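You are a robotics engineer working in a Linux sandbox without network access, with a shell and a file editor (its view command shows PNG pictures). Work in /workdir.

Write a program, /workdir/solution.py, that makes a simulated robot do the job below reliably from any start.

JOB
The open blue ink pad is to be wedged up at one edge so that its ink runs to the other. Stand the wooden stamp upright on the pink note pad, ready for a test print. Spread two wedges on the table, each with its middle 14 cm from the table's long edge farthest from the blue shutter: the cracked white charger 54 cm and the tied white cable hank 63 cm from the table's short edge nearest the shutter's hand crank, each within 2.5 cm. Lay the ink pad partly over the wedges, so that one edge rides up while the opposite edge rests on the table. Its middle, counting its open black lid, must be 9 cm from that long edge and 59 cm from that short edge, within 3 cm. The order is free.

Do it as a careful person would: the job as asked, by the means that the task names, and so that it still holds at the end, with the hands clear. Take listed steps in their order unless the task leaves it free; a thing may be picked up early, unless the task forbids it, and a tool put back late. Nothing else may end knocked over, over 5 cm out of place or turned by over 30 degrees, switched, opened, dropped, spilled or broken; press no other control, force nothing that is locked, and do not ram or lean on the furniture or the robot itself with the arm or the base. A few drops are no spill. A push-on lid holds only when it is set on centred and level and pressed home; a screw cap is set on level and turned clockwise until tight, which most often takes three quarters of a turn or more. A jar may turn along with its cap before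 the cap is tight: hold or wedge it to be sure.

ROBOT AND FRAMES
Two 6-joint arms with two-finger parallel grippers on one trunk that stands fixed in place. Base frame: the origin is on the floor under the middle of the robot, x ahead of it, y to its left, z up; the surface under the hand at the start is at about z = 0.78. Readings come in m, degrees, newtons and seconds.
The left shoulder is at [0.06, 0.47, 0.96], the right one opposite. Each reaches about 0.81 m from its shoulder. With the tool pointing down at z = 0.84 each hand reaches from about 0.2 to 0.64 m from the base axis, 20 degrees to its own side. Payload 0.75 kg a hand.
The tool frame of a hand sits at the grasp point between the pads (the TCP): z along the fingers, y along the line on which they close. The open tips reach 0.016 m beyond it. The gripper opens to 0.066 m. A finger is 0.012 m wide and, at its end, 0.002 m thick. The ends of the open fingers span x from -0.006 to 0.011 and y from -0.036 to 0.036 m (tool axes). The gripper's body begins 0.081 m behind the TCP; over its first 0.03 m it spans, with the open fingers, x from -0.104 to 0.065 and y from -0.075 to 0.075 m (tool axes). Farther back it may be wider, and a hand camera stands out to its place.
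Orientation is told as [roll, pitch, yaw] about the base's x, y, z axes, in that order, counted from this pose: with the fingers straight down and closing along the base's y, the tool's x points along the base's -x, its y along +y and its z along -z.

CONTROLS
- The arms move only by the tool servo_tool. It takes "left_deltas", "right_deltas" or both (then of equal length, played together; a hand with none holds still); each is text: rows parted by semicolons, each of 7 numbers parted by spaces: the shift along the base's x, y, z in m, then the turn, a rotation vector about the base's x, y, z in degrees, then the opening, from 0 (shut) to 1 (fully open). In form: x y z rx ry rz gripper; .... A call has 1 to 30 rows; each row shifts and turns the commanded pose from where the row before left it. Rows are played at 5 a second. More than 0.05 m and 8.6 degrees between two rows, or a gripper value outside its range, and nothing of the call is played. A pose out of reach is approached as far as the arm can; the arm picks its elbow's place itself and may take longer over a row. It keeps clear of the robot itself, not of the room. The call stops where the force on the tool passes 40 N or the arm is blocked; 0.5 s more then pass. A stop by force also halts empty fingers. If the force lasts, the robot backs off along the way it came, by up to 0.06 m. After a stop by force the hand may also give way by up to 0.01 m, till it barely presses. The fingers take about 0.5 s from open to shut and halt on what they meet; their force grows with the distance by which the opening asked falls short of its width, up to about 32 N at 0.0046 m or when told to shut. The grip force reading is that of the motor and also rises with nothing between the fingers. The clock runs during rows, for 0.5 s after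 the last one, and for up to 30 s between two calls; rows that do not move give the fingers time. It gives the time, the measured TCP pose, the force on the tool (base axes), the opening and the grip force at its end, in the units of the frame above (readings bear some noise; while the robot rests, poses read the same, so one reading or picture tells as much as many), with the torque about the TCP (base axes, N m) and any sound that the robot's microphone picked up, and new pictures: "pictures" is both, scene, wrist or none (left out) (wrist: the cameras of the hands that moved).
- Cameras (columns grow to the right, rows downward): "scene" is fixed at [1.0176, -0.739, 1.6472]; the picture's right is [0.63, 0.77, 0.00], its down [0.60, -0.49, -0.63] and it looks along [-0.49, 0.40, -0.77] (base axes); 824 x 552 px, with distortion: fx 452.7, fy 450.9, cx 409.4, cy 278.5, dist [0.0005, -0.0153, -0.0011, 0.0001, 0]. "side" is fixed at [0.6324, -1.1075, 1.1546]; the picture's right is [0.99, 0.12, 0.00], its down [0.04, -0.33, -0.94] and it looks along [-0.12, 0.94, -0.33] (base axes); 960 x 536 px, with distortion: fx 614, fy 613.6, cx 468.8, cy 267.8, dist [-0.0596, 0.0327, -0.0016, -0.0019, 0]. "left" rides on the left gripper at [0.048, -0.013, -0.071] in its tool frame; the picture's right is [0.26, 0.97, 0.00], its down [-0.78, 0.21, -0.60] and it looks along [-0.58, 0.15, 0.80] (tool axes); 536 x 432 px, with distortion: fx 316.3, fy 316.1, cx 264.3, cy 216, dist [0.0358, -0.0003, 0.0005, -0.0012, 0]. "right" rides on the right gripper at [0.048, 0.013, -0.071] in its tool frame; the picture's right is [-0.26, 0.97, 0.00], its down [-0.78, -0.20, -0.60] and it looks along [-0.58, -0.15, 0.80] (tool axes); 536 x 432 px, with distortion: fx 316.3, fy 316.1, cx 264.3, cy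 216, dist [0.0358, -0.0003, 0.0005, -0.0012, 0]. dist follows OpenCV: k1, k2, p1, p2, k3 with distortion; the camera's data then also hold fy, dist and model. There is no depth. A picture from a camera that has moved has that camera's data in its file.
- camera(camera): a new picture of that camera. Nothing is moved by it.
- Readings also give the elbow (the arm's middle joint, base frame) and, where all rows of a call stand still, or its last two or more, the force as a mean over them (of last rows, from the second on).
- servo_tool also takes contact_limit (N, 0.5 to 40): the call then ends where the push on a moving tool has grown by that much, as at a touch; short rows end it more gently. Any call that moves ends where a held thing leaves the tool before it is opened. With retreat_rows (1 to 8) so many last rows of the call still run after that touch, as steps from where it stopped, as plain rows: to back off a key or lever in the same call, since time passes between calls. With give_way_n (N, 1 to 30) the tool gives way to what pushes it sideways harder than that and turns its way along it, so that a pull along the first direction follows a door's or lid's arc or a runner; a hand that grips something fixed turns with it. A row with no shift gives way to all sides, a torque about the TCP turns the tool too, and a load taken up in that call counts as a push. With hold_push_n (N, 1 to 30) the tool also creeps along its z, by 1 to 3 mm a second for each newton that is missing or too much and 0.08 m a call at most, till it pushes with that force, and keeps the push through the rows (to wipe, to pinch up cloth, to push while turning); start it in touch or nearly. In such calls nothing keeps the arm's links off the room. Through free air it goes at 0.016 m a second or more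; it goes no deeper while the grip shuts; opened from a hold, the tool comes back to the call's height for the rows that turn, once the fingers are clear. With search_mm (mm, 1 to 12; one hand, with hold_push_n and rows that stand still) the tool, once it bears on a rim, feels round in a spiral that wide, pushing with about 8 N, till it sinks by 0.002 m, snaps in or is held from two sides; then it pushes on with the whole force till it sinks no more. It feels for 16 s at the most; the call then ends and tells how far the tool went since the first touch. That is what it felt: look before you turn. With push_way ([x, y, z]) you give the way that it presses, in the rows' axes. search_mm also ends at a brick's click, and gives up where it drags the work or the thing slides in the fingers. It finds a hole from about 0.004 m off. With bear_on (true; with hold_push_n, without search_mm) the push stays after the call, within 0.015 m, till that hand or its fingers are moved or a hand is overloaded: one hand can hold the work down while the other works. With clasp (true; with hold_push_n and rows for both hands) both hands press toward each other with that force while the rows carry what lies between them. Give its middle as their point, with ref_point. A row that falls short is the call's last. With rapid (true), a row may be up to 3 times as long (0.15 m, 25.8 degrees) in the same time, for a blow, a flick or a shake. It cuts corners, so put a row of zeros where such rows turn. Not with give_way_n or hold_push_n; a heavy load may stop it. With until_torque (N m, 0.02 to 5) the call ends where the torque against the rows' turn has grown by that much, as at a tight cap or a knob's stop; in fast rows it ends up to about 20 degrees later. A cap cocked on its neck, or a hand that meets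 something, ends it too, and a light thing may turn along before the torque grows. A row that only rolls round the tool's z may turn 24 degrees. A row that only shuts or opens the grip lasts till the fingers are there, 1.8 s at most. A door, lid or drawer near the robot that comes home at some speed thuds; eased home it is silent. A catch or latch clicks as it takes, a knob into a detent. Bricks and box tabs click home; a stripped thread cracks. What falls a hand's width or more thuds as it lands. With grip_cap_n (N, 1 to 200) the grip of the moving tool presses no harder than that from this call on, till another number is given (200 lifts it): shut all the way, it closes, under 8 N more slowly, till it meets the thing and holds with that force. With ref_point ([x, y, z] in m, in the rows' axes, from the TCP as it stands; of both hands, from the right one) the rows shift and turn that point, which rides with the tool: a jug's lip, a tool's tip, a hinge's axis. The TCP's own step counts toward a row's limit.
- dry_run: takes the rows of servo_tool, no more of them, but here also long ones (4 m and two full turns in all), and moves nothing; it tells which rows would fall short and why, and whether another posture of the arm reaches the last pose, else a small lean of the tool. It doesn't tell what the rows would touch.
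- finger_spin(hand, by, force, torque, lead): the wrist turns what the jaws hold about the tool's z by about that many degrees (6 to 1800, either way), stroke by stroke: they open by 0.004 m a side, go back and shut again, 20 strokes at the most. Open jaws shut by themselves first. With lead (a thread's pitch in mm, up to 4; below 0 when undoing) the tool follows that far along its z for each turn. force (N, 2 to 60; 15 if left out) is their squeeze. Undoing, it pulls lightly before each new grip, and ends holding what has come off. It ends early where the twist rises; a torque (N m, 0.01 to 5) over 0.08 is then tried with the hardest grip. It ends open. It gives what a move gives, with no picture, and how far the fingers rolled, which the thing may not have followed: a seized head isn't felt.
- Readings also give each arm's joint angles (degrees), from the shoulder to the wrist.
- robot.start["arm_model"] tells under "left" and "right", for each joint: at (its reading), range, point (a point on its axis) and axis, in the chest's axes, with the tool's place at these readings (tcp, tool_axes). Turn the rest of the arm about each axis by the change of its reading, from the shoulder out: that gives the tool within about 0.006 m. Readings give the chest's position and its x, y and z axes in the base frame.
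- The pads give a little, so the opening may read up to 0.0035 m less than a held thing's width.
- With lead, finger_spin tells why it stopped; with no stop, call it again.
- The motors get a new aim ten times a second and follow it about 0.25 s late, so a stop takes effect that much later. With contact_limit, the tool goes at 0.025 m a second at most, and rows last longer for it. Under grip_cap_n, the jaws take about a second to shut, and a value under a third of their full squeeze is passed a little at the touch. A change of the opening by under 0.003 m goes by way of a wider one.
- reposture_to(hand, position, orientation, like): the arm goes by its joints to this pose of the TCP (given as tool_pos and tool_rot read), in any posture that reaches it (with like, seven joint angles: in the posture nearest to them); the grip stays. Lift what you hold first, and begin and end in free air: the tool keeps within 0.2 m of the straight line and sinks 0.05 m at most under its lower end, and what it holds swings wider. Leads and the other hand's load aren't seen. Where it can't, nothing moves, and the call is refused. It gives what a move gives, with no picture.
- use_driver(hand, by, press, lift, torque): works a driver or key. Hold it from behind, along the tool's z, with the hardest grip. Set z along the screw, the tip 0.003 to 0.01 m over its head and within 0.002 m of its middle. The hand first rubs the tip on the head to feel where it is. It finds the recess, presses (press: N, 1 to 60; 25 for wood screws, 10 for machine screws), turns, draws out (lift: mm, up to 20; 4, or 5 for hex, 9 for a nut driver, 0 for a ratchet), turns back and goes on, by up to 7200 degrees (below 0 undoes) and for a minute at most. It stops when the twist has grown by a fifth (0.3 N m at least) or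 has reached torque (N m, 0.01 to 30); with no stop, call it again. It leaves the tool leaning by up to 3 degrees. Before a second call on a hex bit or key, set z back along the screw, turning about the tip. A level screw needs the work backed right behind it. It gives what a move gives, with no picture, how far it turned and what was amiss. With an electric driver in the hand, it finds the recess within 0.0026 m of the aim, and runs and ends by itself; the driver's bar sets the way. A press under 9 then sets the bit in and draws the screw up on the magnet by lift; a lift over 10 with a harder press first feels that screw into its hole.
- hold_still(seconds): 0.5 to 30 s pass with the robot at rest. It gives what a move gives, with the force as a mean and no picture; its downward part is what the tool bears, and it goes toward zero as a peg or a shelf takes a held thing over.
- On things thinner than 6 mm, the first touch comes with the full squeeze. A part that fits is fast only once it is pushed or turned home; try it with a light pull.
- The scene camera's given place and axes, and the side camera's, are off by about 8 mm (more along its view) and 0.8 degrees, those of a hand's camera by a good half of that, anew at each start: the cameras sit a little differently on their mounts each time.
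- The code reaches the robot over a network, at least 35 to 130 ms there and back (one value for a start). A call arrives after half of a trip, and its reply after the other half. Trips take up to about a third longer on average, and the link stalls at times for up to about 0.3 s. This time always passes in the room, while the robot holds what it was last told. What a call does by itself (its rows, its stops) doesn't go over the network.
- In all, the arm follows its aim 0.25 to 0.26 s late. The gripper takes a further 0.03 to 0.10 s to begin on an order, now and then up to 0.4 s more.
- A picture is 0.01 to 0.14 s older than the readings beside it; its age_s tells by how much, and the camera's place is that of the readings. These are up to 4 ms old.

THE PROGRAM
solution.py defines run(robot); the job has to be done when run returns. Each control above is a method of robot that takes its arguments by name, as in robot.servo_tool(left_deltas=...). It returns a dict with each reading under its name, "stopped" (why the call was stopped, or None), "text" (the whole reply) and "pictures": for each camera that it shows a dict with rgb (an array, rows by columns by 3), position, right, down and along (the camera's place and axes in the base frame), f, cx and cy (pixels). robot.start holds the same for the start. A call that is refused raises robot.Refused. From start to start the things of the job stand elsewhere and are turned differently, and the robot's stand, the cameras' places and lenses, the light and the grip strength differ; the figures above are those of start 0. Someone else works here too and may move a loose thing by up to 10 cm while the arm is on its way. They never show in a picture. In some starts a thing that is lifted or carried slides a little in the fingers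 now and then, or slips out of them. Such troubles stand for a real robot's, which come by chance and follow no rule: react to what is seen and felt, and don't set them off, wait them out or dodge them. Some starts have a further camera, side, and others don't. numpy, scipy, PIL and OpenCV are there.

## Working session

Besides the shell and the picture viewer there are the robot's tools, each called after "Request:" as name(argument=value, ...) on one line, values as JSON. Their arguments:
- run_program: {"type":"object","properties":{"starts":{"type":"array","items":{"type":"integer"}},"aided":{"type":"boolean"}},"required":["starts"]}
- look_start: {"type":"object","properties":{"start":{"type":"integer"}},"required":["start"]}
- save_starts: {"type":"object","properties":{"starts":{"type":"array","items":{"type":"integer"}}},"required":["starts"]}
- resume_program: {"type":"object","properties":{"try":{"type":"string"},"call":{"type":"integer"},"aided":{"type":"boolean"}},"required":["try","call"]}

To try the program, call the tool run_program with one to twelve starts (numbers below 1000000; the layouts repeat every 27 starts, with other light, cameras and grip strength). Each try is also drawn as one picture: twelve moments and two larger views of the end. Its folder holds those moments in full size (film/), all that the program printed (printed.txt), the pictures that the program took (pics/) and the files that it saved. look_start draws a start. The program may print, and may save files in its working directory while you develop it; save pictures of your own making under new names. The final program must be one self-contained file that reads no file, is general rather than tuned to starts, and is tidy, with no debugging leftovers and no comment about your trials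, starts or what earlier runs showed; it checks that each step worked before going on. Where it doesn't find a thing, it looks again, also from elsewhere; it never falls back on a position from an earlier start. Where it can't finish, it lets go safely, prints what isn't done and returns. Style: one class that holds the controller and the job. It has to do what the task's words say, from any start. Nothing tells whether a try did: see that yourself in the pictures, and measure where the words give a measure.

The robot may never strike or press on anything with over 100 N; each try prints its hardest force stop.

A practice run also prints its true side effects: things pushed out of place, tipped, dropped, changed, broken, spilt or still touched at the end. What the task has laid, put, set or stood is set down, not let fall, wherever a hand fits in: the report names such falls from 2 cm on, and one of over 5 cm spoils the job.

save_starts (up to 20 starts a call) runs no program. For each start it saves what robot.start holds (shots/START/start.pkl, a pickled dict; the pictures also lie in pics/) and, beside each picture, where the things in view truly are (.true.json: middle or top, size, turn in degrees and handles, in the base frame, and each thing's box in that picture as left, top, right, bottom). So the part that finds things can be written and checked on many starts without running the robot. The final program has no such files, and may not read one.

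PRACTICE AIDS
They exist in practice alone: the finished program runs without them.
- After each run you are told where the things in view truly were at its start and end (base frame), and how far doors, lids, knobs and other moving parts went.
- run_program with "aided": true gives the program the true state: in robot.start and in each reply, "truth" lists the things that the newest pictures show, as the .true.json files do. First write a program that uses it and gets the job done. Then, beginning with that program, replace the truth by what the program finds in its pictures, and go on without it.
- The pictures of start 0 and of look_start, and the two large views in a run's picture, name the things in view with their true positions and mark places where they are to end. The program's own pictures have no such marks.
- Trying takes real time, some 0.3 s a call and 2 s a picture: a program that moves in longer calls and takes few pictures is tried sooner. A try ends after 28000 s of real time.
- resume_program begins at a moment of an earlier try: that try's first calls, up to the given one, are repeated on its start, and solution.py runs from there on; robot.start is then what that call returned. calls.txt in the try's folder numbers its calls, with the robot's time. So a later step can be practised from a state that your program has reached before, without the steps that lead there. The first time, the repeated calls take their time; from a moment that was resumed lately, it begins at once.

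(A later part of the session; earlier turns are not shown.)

```bash
cd /workdir && ls && cat build.sh && wc -l src/* dev/* exp/* && cat src/a_head.py src/b_geom.py
```

```text
__pycache__
build.sh
dev
exp
geo.py
kin.py
loc.py
mont.py
pics
recs.py
runs
shots
sol.py
solution.py
src
start0
summ.py
t1.py
t10.py
t11.py
t12.py
t13.py
t14.py
t15.py
t16.py
t17.py
t18.py
t19.py
t2.py
t3.py
t4.py
t5.py
t6.py
t7.py
t8.py
t9.py
v
vis.py
#!/bin/bash
cd /workdir
cat src/a_head.py src/b_geom.py src/c_table.py src/d_things.py src/e_job.py > solution.py
cp solution.py sol.py
[ -n "$1" ] && cat "$@" >> solution.py
python3 -m py_compile solution.py
   27 src/a_head.py
  112 src/b_geom.py
  223 src/c_table.py
  196 src/d_things.py
  549 src/e_job.py
  112 dev/log.py
   45 exp/base.py
  101 exp/core.py
   17 exp/e1.py
   17 exp/e2.py
   28 exp/e3.py
   27 exp/e4.py
   59 exp/p1.py
   93 exp/p2.py
   48 exp/p3.py
 1654 total
from itertools import product
from types import SimpleNamespace

import cv2
import numpy as np
from scipy.ndimage import map_coordinates
from scipy.optimize import least_squares, minimize
from scipy.spatial.transform import Rotation

TABLE_Z = 0.78
TABLE = np.array([0.76, 1.22])
MAP_STEP = 0.002
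UP = np.array([0.0, 0.0, 1.0])
TOOL_DOWN = np.diag([-1.0, 1.0, -1.0])
FULL_OPENING = 0.066
TIP = np.array([0.003, 0.0, 0.016])
JOINTS = [0, 1, 3, 4, 5, 6]
FRICTION_LAG = np.radians([0.17, 0.85, 0.3, 0.2, 0.27, 0.25])

REACH = 0.597
HAND_LENGTH = 0.2
BOX_HEIGHT = 0.061
PAD_TILT = np.radians(17.5)

# Where the middles belong, in the table's frame: its origin is under the table's middle, its axes are the base's.
CORNER = TABLE / 2 * (-1, 1)
TARGETS = {'charger': CORNER + (0.14, -0.54), 'hank': CORNER + (0.14, -0.63), 'pad': CORNER + (0.09, -0.59)}

# ---------------------------------------------------------------- geometry

def turn(vector):
    return cv2.Rodrigues(np.asarray(vector, float))[0]


def yawed(angle):
    return turn(UP * angle)


def turn_between(a, b):
    """Rotation vector that takes orientation a to orientation b."""
    return Rotation.from_matrix(b @ a.T).as_rotvec()


def grid(low, high, step, z):
    x, y = np.meshgrid(np.arange(low[0], high[0], step), np.arange(low[1], high[1], step), indexing='ij')
    return np.stack([x, y, np.full_like(x, z)], -1)


def tool_pose(arm, q):
    """TCP position, tool axes and Jacobian for the joint angles q."""
    R, t, axes, points = np.eye(3), np.zeros(3), [], []
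    for axis, point, angle in zip(arm.axes, arm.points, q - arm.q0):
        axes.append(R @ axis)
        points.append(R @ point + t)
        joint = turn(axis * angle)
        t, R = t + R @ (point - joint @ point), R @ joint
    p = R @ arm.p0 + t
    return p, R @ arm.R0, np.c_[np.cross(axes, p - np.array(points)), axes].T


def joint_angles(arm, p, R, q):
    """Joint angles near q that put the tool at the pose, or as near to it as they get."""
    for _ in range(40):
        at, axes, jacobian = tool_pose(arm, q)
        miss = np.r_[p - at, turn_between(axes, R)]
        if abs(miss).max() < 1e-5:
            break
        step = jacobian.T @ np.linalg.solve(jacobian @ jacobian.T + 1e-4 * np.eye(6), miss)
        q = q + step * min(1.0, 0.4 / abs(step).max())
        q[2] = max(q[2], 0.4)
    return q


def error_kernel(arm, postures, others):
    """Covariance between the errors of the read tool pose in two lists of postures."""
    def causes(q):
        _, R, jacobian = tool_pose(arm, q)
        return np.c_[jacobian * (0.01, 0.01, 0.01, 0.03, 0.03, 0.03), 0.012 * np.eye(6, 3),
                     np.kron(np.diag([0.008, 0.03]), R)]

    shared = np.concatenate([causes(q) for q in postures]) @ np.concatenate([causes(q) for q in others]).T
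    apart = (np.array(postures)[:, None] - np.array(others)) / (0.6, 0.6, 0.8, 1.0, 1.0, 1.5)
    return shared + np.kron(np.exp(-0.5 * (apart ** 2).sum(2)), np.diag(np.repeat([0.002, 0.008], 3) ** 2))


# ---------------------------------------------------------------- cameras

def make_view(picture):
    u, _, vt = np.linalg.svd(np.array([picture['right'], picture['down'], picture['along']], float).T)
    rgb = np.asarray(picture['rgb'])[..., :3].astype(np.float32)
    return SimpleNamespace(R=u @ vt, C=np.array(picture['position'], float), rgb=rgb, memo={},
                           f=np.array([picture['f'], picture.get('fy', picture['f'])], float),
                           c=np.array([picture['cx'], picture['cy']], float),
                           dist=np.array(picture.get('dist', np.zeros(5)), float))


def moved(view, R, C):
    return SimpleNamespace(**{**vars(view), 'R': R, 'C': C})


def project(view, points):
    local = (np.asarray(points, float) - view.C) @ view.R
    depth = np.maximum(local[..., 2], 1e-3)
    x, y = np.clip(local[..., 0] / depth, -1.6, 1.6), np.clip(local[..., 1] / depth, -1.6, 1.6)
    k1, k2, p1, p2, k3 = view.dist
    r2 = x * x + y * y
    k = 1 + r2 * (k1 + r2 * (k2 + r2 * k3))
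    bent = np.stack([x * k + 2 * p1 * x * y + p2 * (r2 + 2 * x * x), y * k + p1 * (r2 + 2 * y * y) + 2 * p2 * x * y], -1)
    return bent * view.f + view.c


def rays(view, pixels):
    matrix = np.array([[view.f[0], 0, view.c[0]], [0, view.f[1], view.c[1]], [0, 0, 1]])
    flat = cv2.undistortPoints(np.asarray(pixels, float).reshape(-1, 1, 2), matrix, view.dist).reshape(-1, 2)
    return np.c_[flat, np.ones(len(flat))] @ view.R.T


def on_plane(view, pixels, z):
    along = rays(view, pixels)
    return view.C + along * ((z - view.C[2]) / along[:, 2])[:, None]


def inside(view, pixels, margin=2):
    return ((pixels >= margin) & (pixels < np.array(view.rgb.shape[1::-1]) - 1 - margin)).all(-1)


def sample(image, pixels):
    """Values of the image at a two-dimensional array of pixels."""
    pixels = np.asarray(pixels, np.float32)
    return cv2.remap(image, pixels[..., 0], pixels[..., 1], cv2.INTER_LINEAR, borderMode=cv2.BORDER_REPLICATE)


def tones(view, blur=0.6):
    """Log brightness, redness (over green) and yellowness (green over blue) of each pixel."""
    if blur not in view.memo:
        r, g, b = np.moveaxis(np.log(cv2.GaussianBlur(view.rgb, (0, 0), blur) + 6), 2, 0)
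        view.memo[blur] = np.dstack([(r + g + b) / 3, r - g, g - b])
    return view.memo[blur]
```

```bash
cd /workdir && cat src/c_table.py
```

```text
# ---------------------------------------------------------------- the table as a reference

GROUND = grid(0.006 - TABLE / 2, TABLE / 2 - 0.006, MAP_STEP, TABLE_Z)


def table_edge(view, axis, sign, reach):
    """Pixels along one edge of the table top, sought within reach of where the view expects it."""
    along = np.linspace(-0.48, 0.48, 160) * TABLE[1 - axis]
    across = np.arange(-reach - 0.04, reach + 0.015, 0.001)
    points = np.full((len(along), len(across), 3), TABLE_Z)
    points[..., axis] = sign * (TABLE[axis] / 2 + across)
    points[..., 1 - axis] = along[:, None]
    pixels = project(view, points)
    seen = inside(view, pixels)
    strip = cv2.blur(sample(tones(view), pixels), (1, 3))
    change = np.linalg.norm((strip - np.median(strip[:, :30], 1)[:, None]) / (0.45, 0.10, 0.16), axis=2)
    off_table = cv2.blur(np.clip(2 * change - 0.8, 0, 1), (11, 1))
    gain = (np.roll(off_table, -6, 1) - 1.5 * np.roll(off_table, 6, 1)).clip(0)
    gain *= np.roll(seen, -6, 1) & np.roll(seen, 12, 1) & (abs(across) <= reach)
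    rows, best, line = np.arange(len(along)), 4.0, None
    for slope in np.linspace(-0.8, 0.8, 51) * reach:
        columns = np.arange(len(across)) + np.round(slope * along / 0.001).astype(int)[:, None]
        columns = columns.clip(0, len(across) - 1)
        total = np.take_along_axis(gain, columns, 1).sum(0)
        if total.max() > best:
            best, line = total.max(), columns[:, total.argmax()]
    if line is None:
        return np.zeros((0, 2))
    near = (line[:, None] + np.arange(-5, 6)).clip(0, len(across) - 1)
    colour = np.exp(strip[..., :1]) * (strip * (0, 1, 1) + (1, 0, 0))
    steep = np.take_along_axis(np.linalg.norm(np.gradient(colour, axis=1), axis=2), near, 1)
    weight = (steep - 0.5 * steep.max(1, keepdims=True)).clip(1e-9)
    edge = (pixels[rows[:, None], near] * weight[..., None]).sum(1) / weight.sum(1)[:, None]
    return edge[gain[rows, line] > 0.4]


def find_table(view):
    """The view re-posed in the table's frame, and that frame's origin in the base frame; None without a table."""
    step = 0.004
    ground = grid((0.0, -0.95), (1.3, 0.95), step, TABLE_Z)
    pixels = project(view, ground)
    top, seen = sample(tones(view), pixels), inside(view, pixels)
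    wood = np.median(top[seen & (abs(ground[..., 0] - 0.6) < 0.2) & (abs(ground[..., 1]) < 0.4)], 0)
    like = np.exp(-0.5 * (((top - wood) / (0.7, 0.08, 0.14)) ** 2).sum(2))
    window = tuple(int(n) for n in TABLE[::-1] / step)
    cover = cv2.boxFilter(np.where(seen, like - 0.45, 0), -1, window, borderType=cv2.BORDER_CONSTANT)
    x = np.r_[np.zeros(4), ground[np.unravel_index(cover.argmax(), cover.shape)][:2]]

    def posed(x):
        return moved(view, turn(x[:3]) @ view.R, view.C - (x[4], x[5], x[3]))

    def misses(x):
        e = [on_plane(posed(x), edge, TABLE_Z)[:, axis] * sign - TABLE[axis] / 2 for axis, sign, edge in edges]
        e = np.concatenate(e) / 0.002
        return np.r_[0.3 * e / (1 + e * e) ** 0.25, x[:3] / 0.012, x[3] / 0.008]

    for reach in (0.07, 0.03, 0.012):
        edges = [(axis, sign, table_edge(posed(x), axis, sign, reach)) for axis in (0, 1) for sign in (-1, 1)]
        edges = [edge for edge in edges if len(edge[2]) > 5]
        if len(edges) < 3:
            return None
        x = least_squares(misses, x, x_scale=0.01).x
    return posed(x), np.r_[x[4:], 0]


def wood_tones(view, blur=0.6):
    """Tones counted from those of the bare table top in this view."""
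    if 'wood' not in view.memo:
        pixels = project(view, GROUND[::2, ::2])
        tone = sample(tones(view), pixels)[inside(view, pixels)]
        if len(tone) < 50:
            tone = tones(view).reshape(-1, 3)
        view.memo['wood'] = np.median(tone[tone[:, 2] > np.percentile(tone[:, 2], 90) - 0.15], 0)
    return tones(view, blur) - view.memo['wood']


def top_view(view, ground):
    """Log brightness of the table top as if seen from above, and a mask of where it is bare wood."""
    if 'bare' not in view.memo:
        tone = wood_tones(view, 1.0)
        bare = ((tone > (-0.9, -0.09, -0.15)) & (tone < (0.55, 0.2, 0.25))).all(2)
        view.memo['bare'] = cv2.erode(bare.astype(np.float32), np.ones((5, 5)))
        view.memo['levels'] = [tones(view, blur)[..., 0].copy() for blur in (0.3, 1.0, 2.0, 4.0)]
    pixels = project(view, ground).astype(np.float32)
    a, b = np.gradient(pixels, axis=(0, 1))
    level = np.log2(np.sqrt(abs(a[..., 0] * b[..., 1] - a[..., 1] * b[..., 0])).clip(1, 8))
    light = sum(sample(image, pixels) * (1 - abs(level - k)).clip(0) for k, image in enumerate(view.memo['levels']))
    steep = np.linalg.norm(ground - view.C, axis=2) < 3.2 * (view.C[2] - TABLE_Z)
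    return light, ((sample(view.memo['bare'], pixels) > 0.99) & inside(view, pixels) & steep).astype(np.float32)


def grain(light, mask, fine, coarse):
    """The wood's grain between two scales, freed of shading and contrast."""
    def smooth(image, sigma):
        return cv2.GaussianBlur(image * mask, (0, 0), sigma) / (cv2.GaussianBlur(mask, (0, 0), sigma) + 1e-4)

    band = smooth(light, fine) - smooth(light, coarse)
    return band / np.sqrt(smooth(band * band, 2 * coarse) + 0.008 ** 2)


def locate(view, table_map, pivot, doubt):
    """The view's true pose, from matching the grain that it shows with the table's map; None without a match.

    The given pose is doubted by doubt = (radians, metres), with turns taken about the pivot.
    """
    i, j = np.nonzero(top_view(view, GROUND[::4, ::4])[1])
    if len(i) < 60:
        return None
    window = np.s_[max(4 * i.min() - 30, 0):4 * i.max() + 30, max(4 * j.min() - 30, 0):4 * j.max() + 30]
    ground, map_light, map_mask = GROUND[window], table_map[0][window], table_map[1][window]
    prior = np.diag(np.repeat(doubt, 3) ** -2.0)

    def posed(x):
        return moved(view, turn(x[:3]) @ view.R, pivot + turn(x[:3]) @ (view.C - pivot) + x[3:])

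    def flow(x, points, ways):
        """How far the points on the table shift in the given ways with each part of the pose."""
        sight = points - posed(x).C
        normal = np.c_[ways, -(ways * sight[:, :2]).sum(1) / sight[:, 2]]
        return np.c_[np.cross(points - pivot - x[3:], normal), normal]

    def match_patches(x):
        light, mask = top_view(posed(x), ground)
        seen, known = grain(light, mask, 1.2, 6) * mask, np.pad(grain(map_light, map_mask, 1.2, 6) * map_mask, 32)
        stride, points, shifts = int(np.clip(np.sqrt(mask.sum() / 120), 6, 20)), [], []
        for i in range(0, seen.shape[0] - 32, stride):
            for j in range(0, seen.shape[1] - 40, stride):
                if mask[i:i + 32, j:j + 40].mean() > 0.5:
                    fit = cv2.matchTemplate(known[i:i + 96, j:j + 104], seen[i:i + 32, j:j + 40], cv2.TM_CCORR)
                    points.append(ground[i + 16, j + 20])
                    shifts.append(np.unravel_index(fit.argmax(), fit.shape))
        if len(points) < 4:
            return x
        spread = np.array([0.002, 0.004])
        shifts = (np.array(shifts) - 32) * MAP_STEP / spread
        slopes = np.stack([flow(x, np.array(points), np.tile(way, (len(points), 1))) for way in np.eye(2) / spread], 1)
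        random, trials = np.random.default_rng(0), []
        for _ in range(150):
            use = random.choice(len(points), 2, replace=False)
            for _ in range(3):
                J = slopes[use].reshape(-1, 6)
                step = np.linalg.solve(J.T @ J + prior, J.T @ shifts[use].ravel() - prior @ x)
                miss = np.linalg.norm(slopes @ step - shifts, axis=1)
                use = miss < 2.5
            trials.append((np.exp(-miss ** 2 / 4).sum() - 0.1 * (x + step) @ prior @ (x + step), x + step))
        return max(trials, key=lambda trial: trial[0])[1]

    def align(x, fine, coarse):
        light, mask = top_view(posed(x), ground)
        mask *= map_mask
        use = cv2.erode(mask, np.ones((3, 3))) > 0
        use[::2] = False
        if use.sum() < 400:
            return x, 0.0
        seen, known = grain(light, mask, fine, coarse)[use], grain(map_light, mask, fine, coarse)
        layers, sight = [known, *np.gradient(known, MAP_STEP)], (ground[use] - posed(x).C) @ posed(x).R
        for _ in range(8):
            now = posed(x)
            along = sight @ now.R.T
            hits = now.C + along * ((TABLE_Z - now.C[2]) / along[:, 2])[:, None]
            cells = (hits[:, :2] - ground[0, 0, :2]).T / MAP_STEP
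            found = np.stack([map_coordinates(layer, cells, order=1) for layer in layers], 1)
            J, miss = flow(x, hits, found[:, 1:]), seen - found[:, 0]
            weight = 1 / (1 + (miss / 0.8) ** 2) / (10 * fine ** 2)
            x = x + 1.3 * np.linalg.solve(J.T @ (J * weight[:, None]) + prior, J.T @ (weight * miss) - prior @ x)
        return x, np.corrcoef(seen, found[:, 0])[0, 1]

    for spin in (None, 0.0, 0.07, -0.07):
        x = np.zeros(6) if spin is None else match_patches(np.r_[0, 0, spin, 0, 0, 0])
        for fine, coarse in ((2.5, 10), (1.2, 6), (1.2, 6)):
            x, likeness = align(x, fine, coarse)
        view.memo['likeness'] = likeness
        if likeness > (0.8 if spin is None else 0.7) and x @ prior @ x < 60:
            return posed(x)
    return None


def fit_outline(image, outline, upward, doubt, reaches):
    """The parameters x with which the pixels outline(x) lie on the image's edges, and the share of them that does.

    The image rises across each edge in the way given by upward.
    """
    x = np.zeros(len(doubt))
    for reach in reaches:
        probes = outline(x)[:, None] + np.arange(-reach, reach, 0.25)[:, None] * upward[:, None]
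        rise = np.gradient(sample(image, probes), axis=1)
        weight = (rise - 0.6 * rise.max(1, keepdims=True)).clip(1e-9)[..., None]
        edges = (probes * weight).sum(1) / weight.sum(1)

        def misses(x):
            e = ((outline(x) - edges) * upward).sum(1) / 0.5
            return np.r_[0.5 * e / (1 + e * e) ** 0.25, x / doubt]

        x = least_squares(misses, x, x_scale=doubt).x
    return x, (abs(misses(x)[:len(upward)]) < 0.6).mean()


def outline_normals(view, lines):
    way = np.gradient(project(view, lines), axis=1)
    return way[..., ::-1] * (1, -1) / np.linalg.norm(way, axis=2, keepdims=True)


def find_mount(view, opening):
    """A hand camera's true pose in the tool frame, from the outline of the open fingers; None if it is unclear."""
    corner_a, corner_b = np.array([0.0084, opening / 2 + 0.0004, 0.0169]), np.array([-0.0018, opening / 2, 0.0161])
    outline = [(corner_a + (0.0051, 0.0106, -0.025), corner_a), (corner_a, corner_b),
               (corner_b, corner_b + (-0.0137, 0.0036, -0.04))]
    share = np.linspace(0.08, 0.92, 24)[:, None]
    lines = np.array([(a + share * (b - a)) * (1, side, 1) for side in (-1, 1) for a, b in outline])
    outward = (outline_normals(view, lines) * np.repeat([1, -1], 3)[:, None, None]).reshape(-1, 2)
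    points = lines.reshape(-1, 3)
    slope = np.dstack(np.gradient(tones(view, 2.0)[..., 0])[::-1]).clip(-0.08, 0.08)
    steps = np.arange(-0.012, 0.0121, 0.001)
    shifts = np.stack(np.meshgrid(steps, steps, 1.4 * steps), -1).reshape(-1, 1, 3) @ view.R.T
    shift = shifts[(sample(slope, project(view, points - shifts)) * outward).sum((1, 2)).argmax(), 0]

    def posed(x):
        return moved(view, turn(x[:3]) @ view.R, view.C + shift + x[3:])

    x, share = fit_outline(np.exp(tones(view)[..., 0]), lambda x: project(posed(x), points), outward,
                           np.repeat([0.006, 0.004], 3), (5, 2.5))
    return posed(x) if share > 0.8 else None
```

```bash
cd /workdir && cat src/d_things.py
```

```text
# ---------------------------------------------------------------- the things and how they look

def face(length, width, z, x=0.0, y=0.0):
    """Points that fill a level rectangle."""
    a, b = np.meshgrid(np.linspace(-0.5, 0.5, 6), np.linspace(-0.5, 0.5, 6))
    return np.c_[x + length * a.ravel(), y + width * b.ravel(), np.full(a.size, z)]


def rim(length, width, z, x=0.0, y=0.0):
    """Points along the sides of a level rectangle."""
    share, end = np.linspace(-0.42, 0.42, 8), np.full(8, 0.5)
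    return np.c_[x + length * np.r_[share, share, end, -end], y + width * np.r_[end, -end, share, share], np.full(32, z)]


def hoop(length, width, z, x=0.0):
    """Points along a level ellipse."""
    angle = np.arange(16) * np.pi / 8
    return np.c_[x + length / 2 * np.cos(angle), width / 2 * np.sin(angle), np.full(16, z)]


def loops(z):
    return np.r_[hoop(0.038, 0.018, z, -0.022), hoop(0.038, 0.018, z, 0.022)]


# A thing's origin is the middle of its underside, and fingers close along its y. Its solids are (middle, size).
# Its looks are (colour, weight, points); under a negative weight the points should not show the colour.
MODELS = {
    'stack': SimpleNamespace(
        solids=[((0, 0, 0.061), (0.145, 0.19, 0.122))],
        looks=[('lit carton', 2, np.r_[face(0.11, 0.15, 0.122), rim(0.128, 0.168, 0.122)]),
               ('carton', 1, rim(0.125, 0.165, 0.004)), ('lit carton', -1, rim(0.145, 0.185, 0.122))]),
    'box': SimpleNamespace(solids=[((0, 0, BOX_HEIGHT / 2), (0.085, 0.135, BOX_HEIGHT))]),
    'pad': SimpleNamespace(
        solids=[((0, 0, 0.008), (0.11, 0.144, 0.016))], grip=(0, -0.002, 0.014), width=0.002, opening=0.02,
        looks=[('felt', 2, np.r_[face(0.09, 0.05, 0.014, y=-0.037), rim(0.103, 0.063, 0.014, y=-0.037)]),
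               ('felt', -1, rim(0.109, 0.069, 0.016, y=-0.037)), ('grey', 1, rim(0.105, 0.065, 0.006, y=0.037))]),
    'sheet': SimpleNamespace(
        solids=[((0, 0, 0), (0.208, 0.146, 0.001))],
        looks=[('paper', 2, np.r_[face(0.17, 0.11, 0), rim(0.196, 0.134, 0)]), ('paper', -1, rim(0.208, 0.146, 0))]),
    'notes': SimpleNamespace(
        solids=[((0, 0, 0.005), (0.076, 0.076, 0.01))],
        looks=[('pink', 2, np.r_[face(0.06, 0.06, 0.01), rim(0.074, 0.074, 0.01), rim(0.074, 0.074, 0.002)]),
               ('pink', -1, rim(0.11, 0.11, 0.005))]),
    'stamp': SimpleNamespace(
        solids=[((0, 0, 0.01), (0.062, 0.032, 0.02)), ((0, 0, 0.049), (0.031, 0.031, 0.058))],
        grip=(0, 0, 0.062), width=0.031, opening=0.06, skews=(0,),
        looks=[('orange', 2, np.r_[hoop(0.013, 0.013, 0.034), hoop(0.024, 0.024, 0.05), hoop(0.029, 0.029, 0.062),
                                   hoop(0.02, 0.02, 0.072)]),
               ('orange', 1.5, np.r_[rim(0.059, 0.029, 0.018), rim(0.058, 0.028, 0.006)]),
               ('orange', -1, hoop(0.085, 0.085, 0.07))]),
    'charger': SimpleNamespace(
        solids=[((-0.009, 0, 0.013), (0.052, 0.046, 0.026)), ((0.026, 0, 0.013), (0.018, 0.03, 0.006))],
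        grip=(-0.009, 0, 0.013), width=0.046, opening=0.066, skews=(0, 0.22, -0.22, 0.44, -0.44),
        crest=rim(0.052, 0.046, 0.026, -0.009),
        looks=[('white', 2, np.r_[face(0.036, 0.03, 0.026, -0.009), rim(0.046, 0.04, 0.025, -0.009)]),
               ('grey', 1, rim(0.049, 0.043, 0.005, -0.009)), ('white', -1, rim(0.055, 0.049, 0.024, -0.009)),
               ('light', -1, rim(0.11, 0.1, 0.013, -0.009)),
               ('grey', 0.3, np.linspace((0.021, 0.0095, 0.013), (0.033, 0.0095, 0.013), 8))]),
    'hank': SimpleNamespace(
        solids=[((0, 0, 0.008), (0.088, 0.026, 0.016))],
        grip=(0, 0, 0.008), width=0.02, opening=0.06, skews=(0, 0.25, -0.25, 0.5, -0.5, 0.75, -0.75),
        crest=hoop(0.086, 0.024, 0.015),
        looks=[('light', 2, np.r_[loops(0.013), loops(0.005)]), ('grey', 1, np.r_[loops(0.014), loops(0.003)]),
               ('light', -0.5, face(0.004, 0.012, 0.015)), ('light', -1, rim(0.115, 0.055, 0.008))]),
}


def colours(view):
    """Evidence, from -1 to 1, for each colour at each pixel; 0 where the view is hidden."""
    if 'colours' not in view.memo:
        def ramp(value, none, full):
            return ((value - none) / (full - none)).clip(0, 1)

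        light, red, yellow = np.moveaxis(wood_tones(view), 2, 0)
        grey = ramp(yellow, -0.05, -0.13) * ramp(abs(red + 0.05), 0.13, 0.07)
        carton = ramp(red, -0.11, -0.18) * ramp(yellow, -0.65, -0.55)
        found = {'grey': grey, 'white': grey * ramp(light, 0.4, 0.7), 'light': grey * ramp(light, 0.0, 0.35),
                 'carton': carton, 'lit carton': carton * ramp(light, 0.45, 0.7), 'felt': ramp(yellow, -0.4, -0.6),
                 'paper': ramp(light, 0.3, 0.55) * ramp(red, -0.18, -0.11),
                 'pink': ramp(red, 0.05, 0.16) * ramp(yellow, -0.06, -0.2),
                 'orange': ramp(red, 0.035, 0.11) * ramp(yellow, -0.18, -0.08)}
        view.memo['colours'] = {name: 2 * share - 1 for name, share in found.items()}
    return view.memo['colours']


def blanked(view, bodies):
    """A copy of the view with no evidence where these convex bodies lie."""
    shown = np.ones(view.rgb.shape[:2], np.float32)
    for points in bodies:
        points = points[(points - view.C) @ view.R[:, 2] > 0.015]
        if len(points) > 2:
            cv2.fillConvexPoly(shown, cv2.convexHull(np.round(project(view, points)).astype(np.int32)), 0.0)
    evidence = {name: image * shown for name, image in colours(view).items()}
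    return SimpleNamespace(**{**vars(view), 'memo': {**view.memo, 'colours': evidence}})


def axes_of(pose):
    """Axes of a pose, which is (x, y, z, roll, pitch, yaw)."""
    return Rotation.from_euler('xyz', np.asarray(pose)[..., 3:]).as_matrix()


def likeness(view, name, poses, every=1):
    """How well the view shows the thing at each pose, at most 1."""
    axes, total = axes_of(poses).transpose(0, 2, 1), 0
    for colour, weight, points in MODELS[name].looks:
        pixels = project(view, poses[:, None, :3] + points[::every] @ axes).astype(np.float32)
        total += weight * cv2.remap(colours(view)[colour], pixels, None, cv2.INTER_LINEAR).mean(1)
    return total / sum(abs(weight) for _, weight, _ in MODELS[name].looks)


def refine(view, name, pose, spread, rounds=9):
    """The best likeness within some spread of a pose, and the pose that has it."""
    random, scatter = np.random.default_rng(0), np.diag(np.square(spread))
    for _ in range(rounds):
        poses = random.multivariate_normal(pose, scatter, 160)
        best = poses[np.argsort(likeness(view, name, poses))[-20:]]
        pose, scatter = best.mean(0), 0.3 * scatter + 0.7 * np.cov(best.T)
    return likeness(view, name, pose[None])[0], pose


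def search(view, name, low, high, rest):
    """The best likeness of a thing between two corners, and the pose that has it; rest is (z, roll, pitch)."""
    colour, _, points = MODELS[name].looks[0]
    places, middle = grid(low, high, 0.007, rest[0]), axes_of([0, 0, *rest, 0]) @ points.mean(0)
    pixels = project(view, places + middle[2] * UP)
    nearby = sample(cv2.dilate(colours(view)[colour], np.ones((7, 7))), pixels)
    places = places[(nearby > 0.3) & inside(view, pixels)]
    places = places[::len(places) // 1300 + 1]
    poses = np.concatenate([np.c_[places - yawed(yaw) @ (middle * (1, 1, 0)), np.tile((*rest[1:], yaw), (len(places), 1))]
                            for yaw in np.radians(np.arange(0, 360, 15))])
    if len(poses):
        poses = poses[np.argsort(-likeness(view, name, poses, every=3))]
    results = []
    while len(poses) and len(results) < 6:
        results.append(refine(view, name, poses[0], (0.004, 0.004, 0, 0, 0, 0.12)))
        apart = poses - poses[0]
        poses = poses[(np.linalg.norm(apart[:, :2], axis=1) > 0.03) | (np.cos(apart[:, 5]) < 0.75)]
    results = [(fit, pose) for fit, pose in results if (abs(pose[:2]) < TABLE / 2 - 0.02).all()]
    return max(results, key=lambda result: result[0], default=(-1.0, None))


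def trace_felt(view, pose):
    """The pad's pose from the outline of its felt in a close view; None if that is unclear."""
    corners = np.array([(0.051, -0.006, 0.014), (-0.051, -0.006, 0.014), (-0.051, -0.068, 0.014), (0.051, -0.068, 0.014)])
    lines = np.linspace(corners, np.roll(corners, -1, 0), 26, axis=1)[:, 2:-2]
    inward = outline_normals(view, lines @ axes_of(pose).T + pose[:3])
    pixels = project(view, lines @ axes_of(pose).T + pose[:3])
    shown = sample(cv2.erode(abs(colours(view)['felt']), np.ones((9, 9))), pixels + 8 * inward) > 0
    shown &= inside(view, pixels, 8) & (sample(colours(view)['felt'], pixels + 8 * inward) > 0)
    if (shown.sum(1) < 4).any():
        return None
    x, share = fit_outline(cv2.GaussianBlur(view.rgb[..., 2] - view.rgb[..., 0], (0, 0), 0.7),
                           lambda x: project(view, lines[shown] @ axes_of(pose + x).T + (pose + x)[:3]),
                           inward[shown], np.repeat([0.02, 0.2], 3), (12, 5, 2.5))
    return pose + x if share > 0.7 else None


# ---------------------------------------------------------------- room for the hand

def block(middle, size, step=0.025):
    """Points that fill a box."""
    ticks = [m + s * np.linspace(-0.5, 0.5, int(s / step) + 2) for m, s in zip(middle, size)]
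    return np.stack(np.meshgrid(*ticks), -1).reshape(-1, 3)


def bodies(name, pose):
    return [block(*solid) @ axes_of(pose).T + pose[:3] for solid in MODELS[name].solids]


def solids(name, pose):
    return [(pose[:3] + axes_of(pose) @ middle, axes_of(pose), np.array(size) / 2) for middle, size in MODELS[name].solids]


def fingers(opening):
    """Points of each finger in the tool frame."""
    points = np.array([(x, opening / 2 + y, 0.016 - 0.066 * s) for s in np.linspace(0, 1, 8)
                       for x in np.linspace(-0.003 - 0.024 * s, 0.009 + 0.02 * s, 3) for y in (0, 0.002 + 0.028 * s)])
    return [points, points * (1, -1, 1)]


PALM = np.concatenate([block((0, 0, -0.08), (0.06, 0.15, 0.04)), block((0.054, 0, -0.08), (0.03, 0.05, 0.026)),
                       block((-0.078, 0, -0.118), (0.056, 0.048, 0.044)), block((0, 0, -0.17), (0.07, 0.07, 0.13), 0.035)])


def gap(points, obstacles):
    """Distance from the points to the nearest of the boxes."""
    return min((np.linalg.norm((abs((points - middle) @ axes) - half).clip(0), axis=1).min()
                for middle, axes, half in obstacles), default=1.0)


def hand_gap(p, R, opening, obstacles):
    """Room around a hand; its fingertips may come down to the table."""
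    palm = PALM @ R.T + p
    return min(gap(np.r_[np.concatenate(fingers(opening)) @ R.T + p, palm], obstacles), palm[:, 2].min() - TABLE_Z - 0.005)
```

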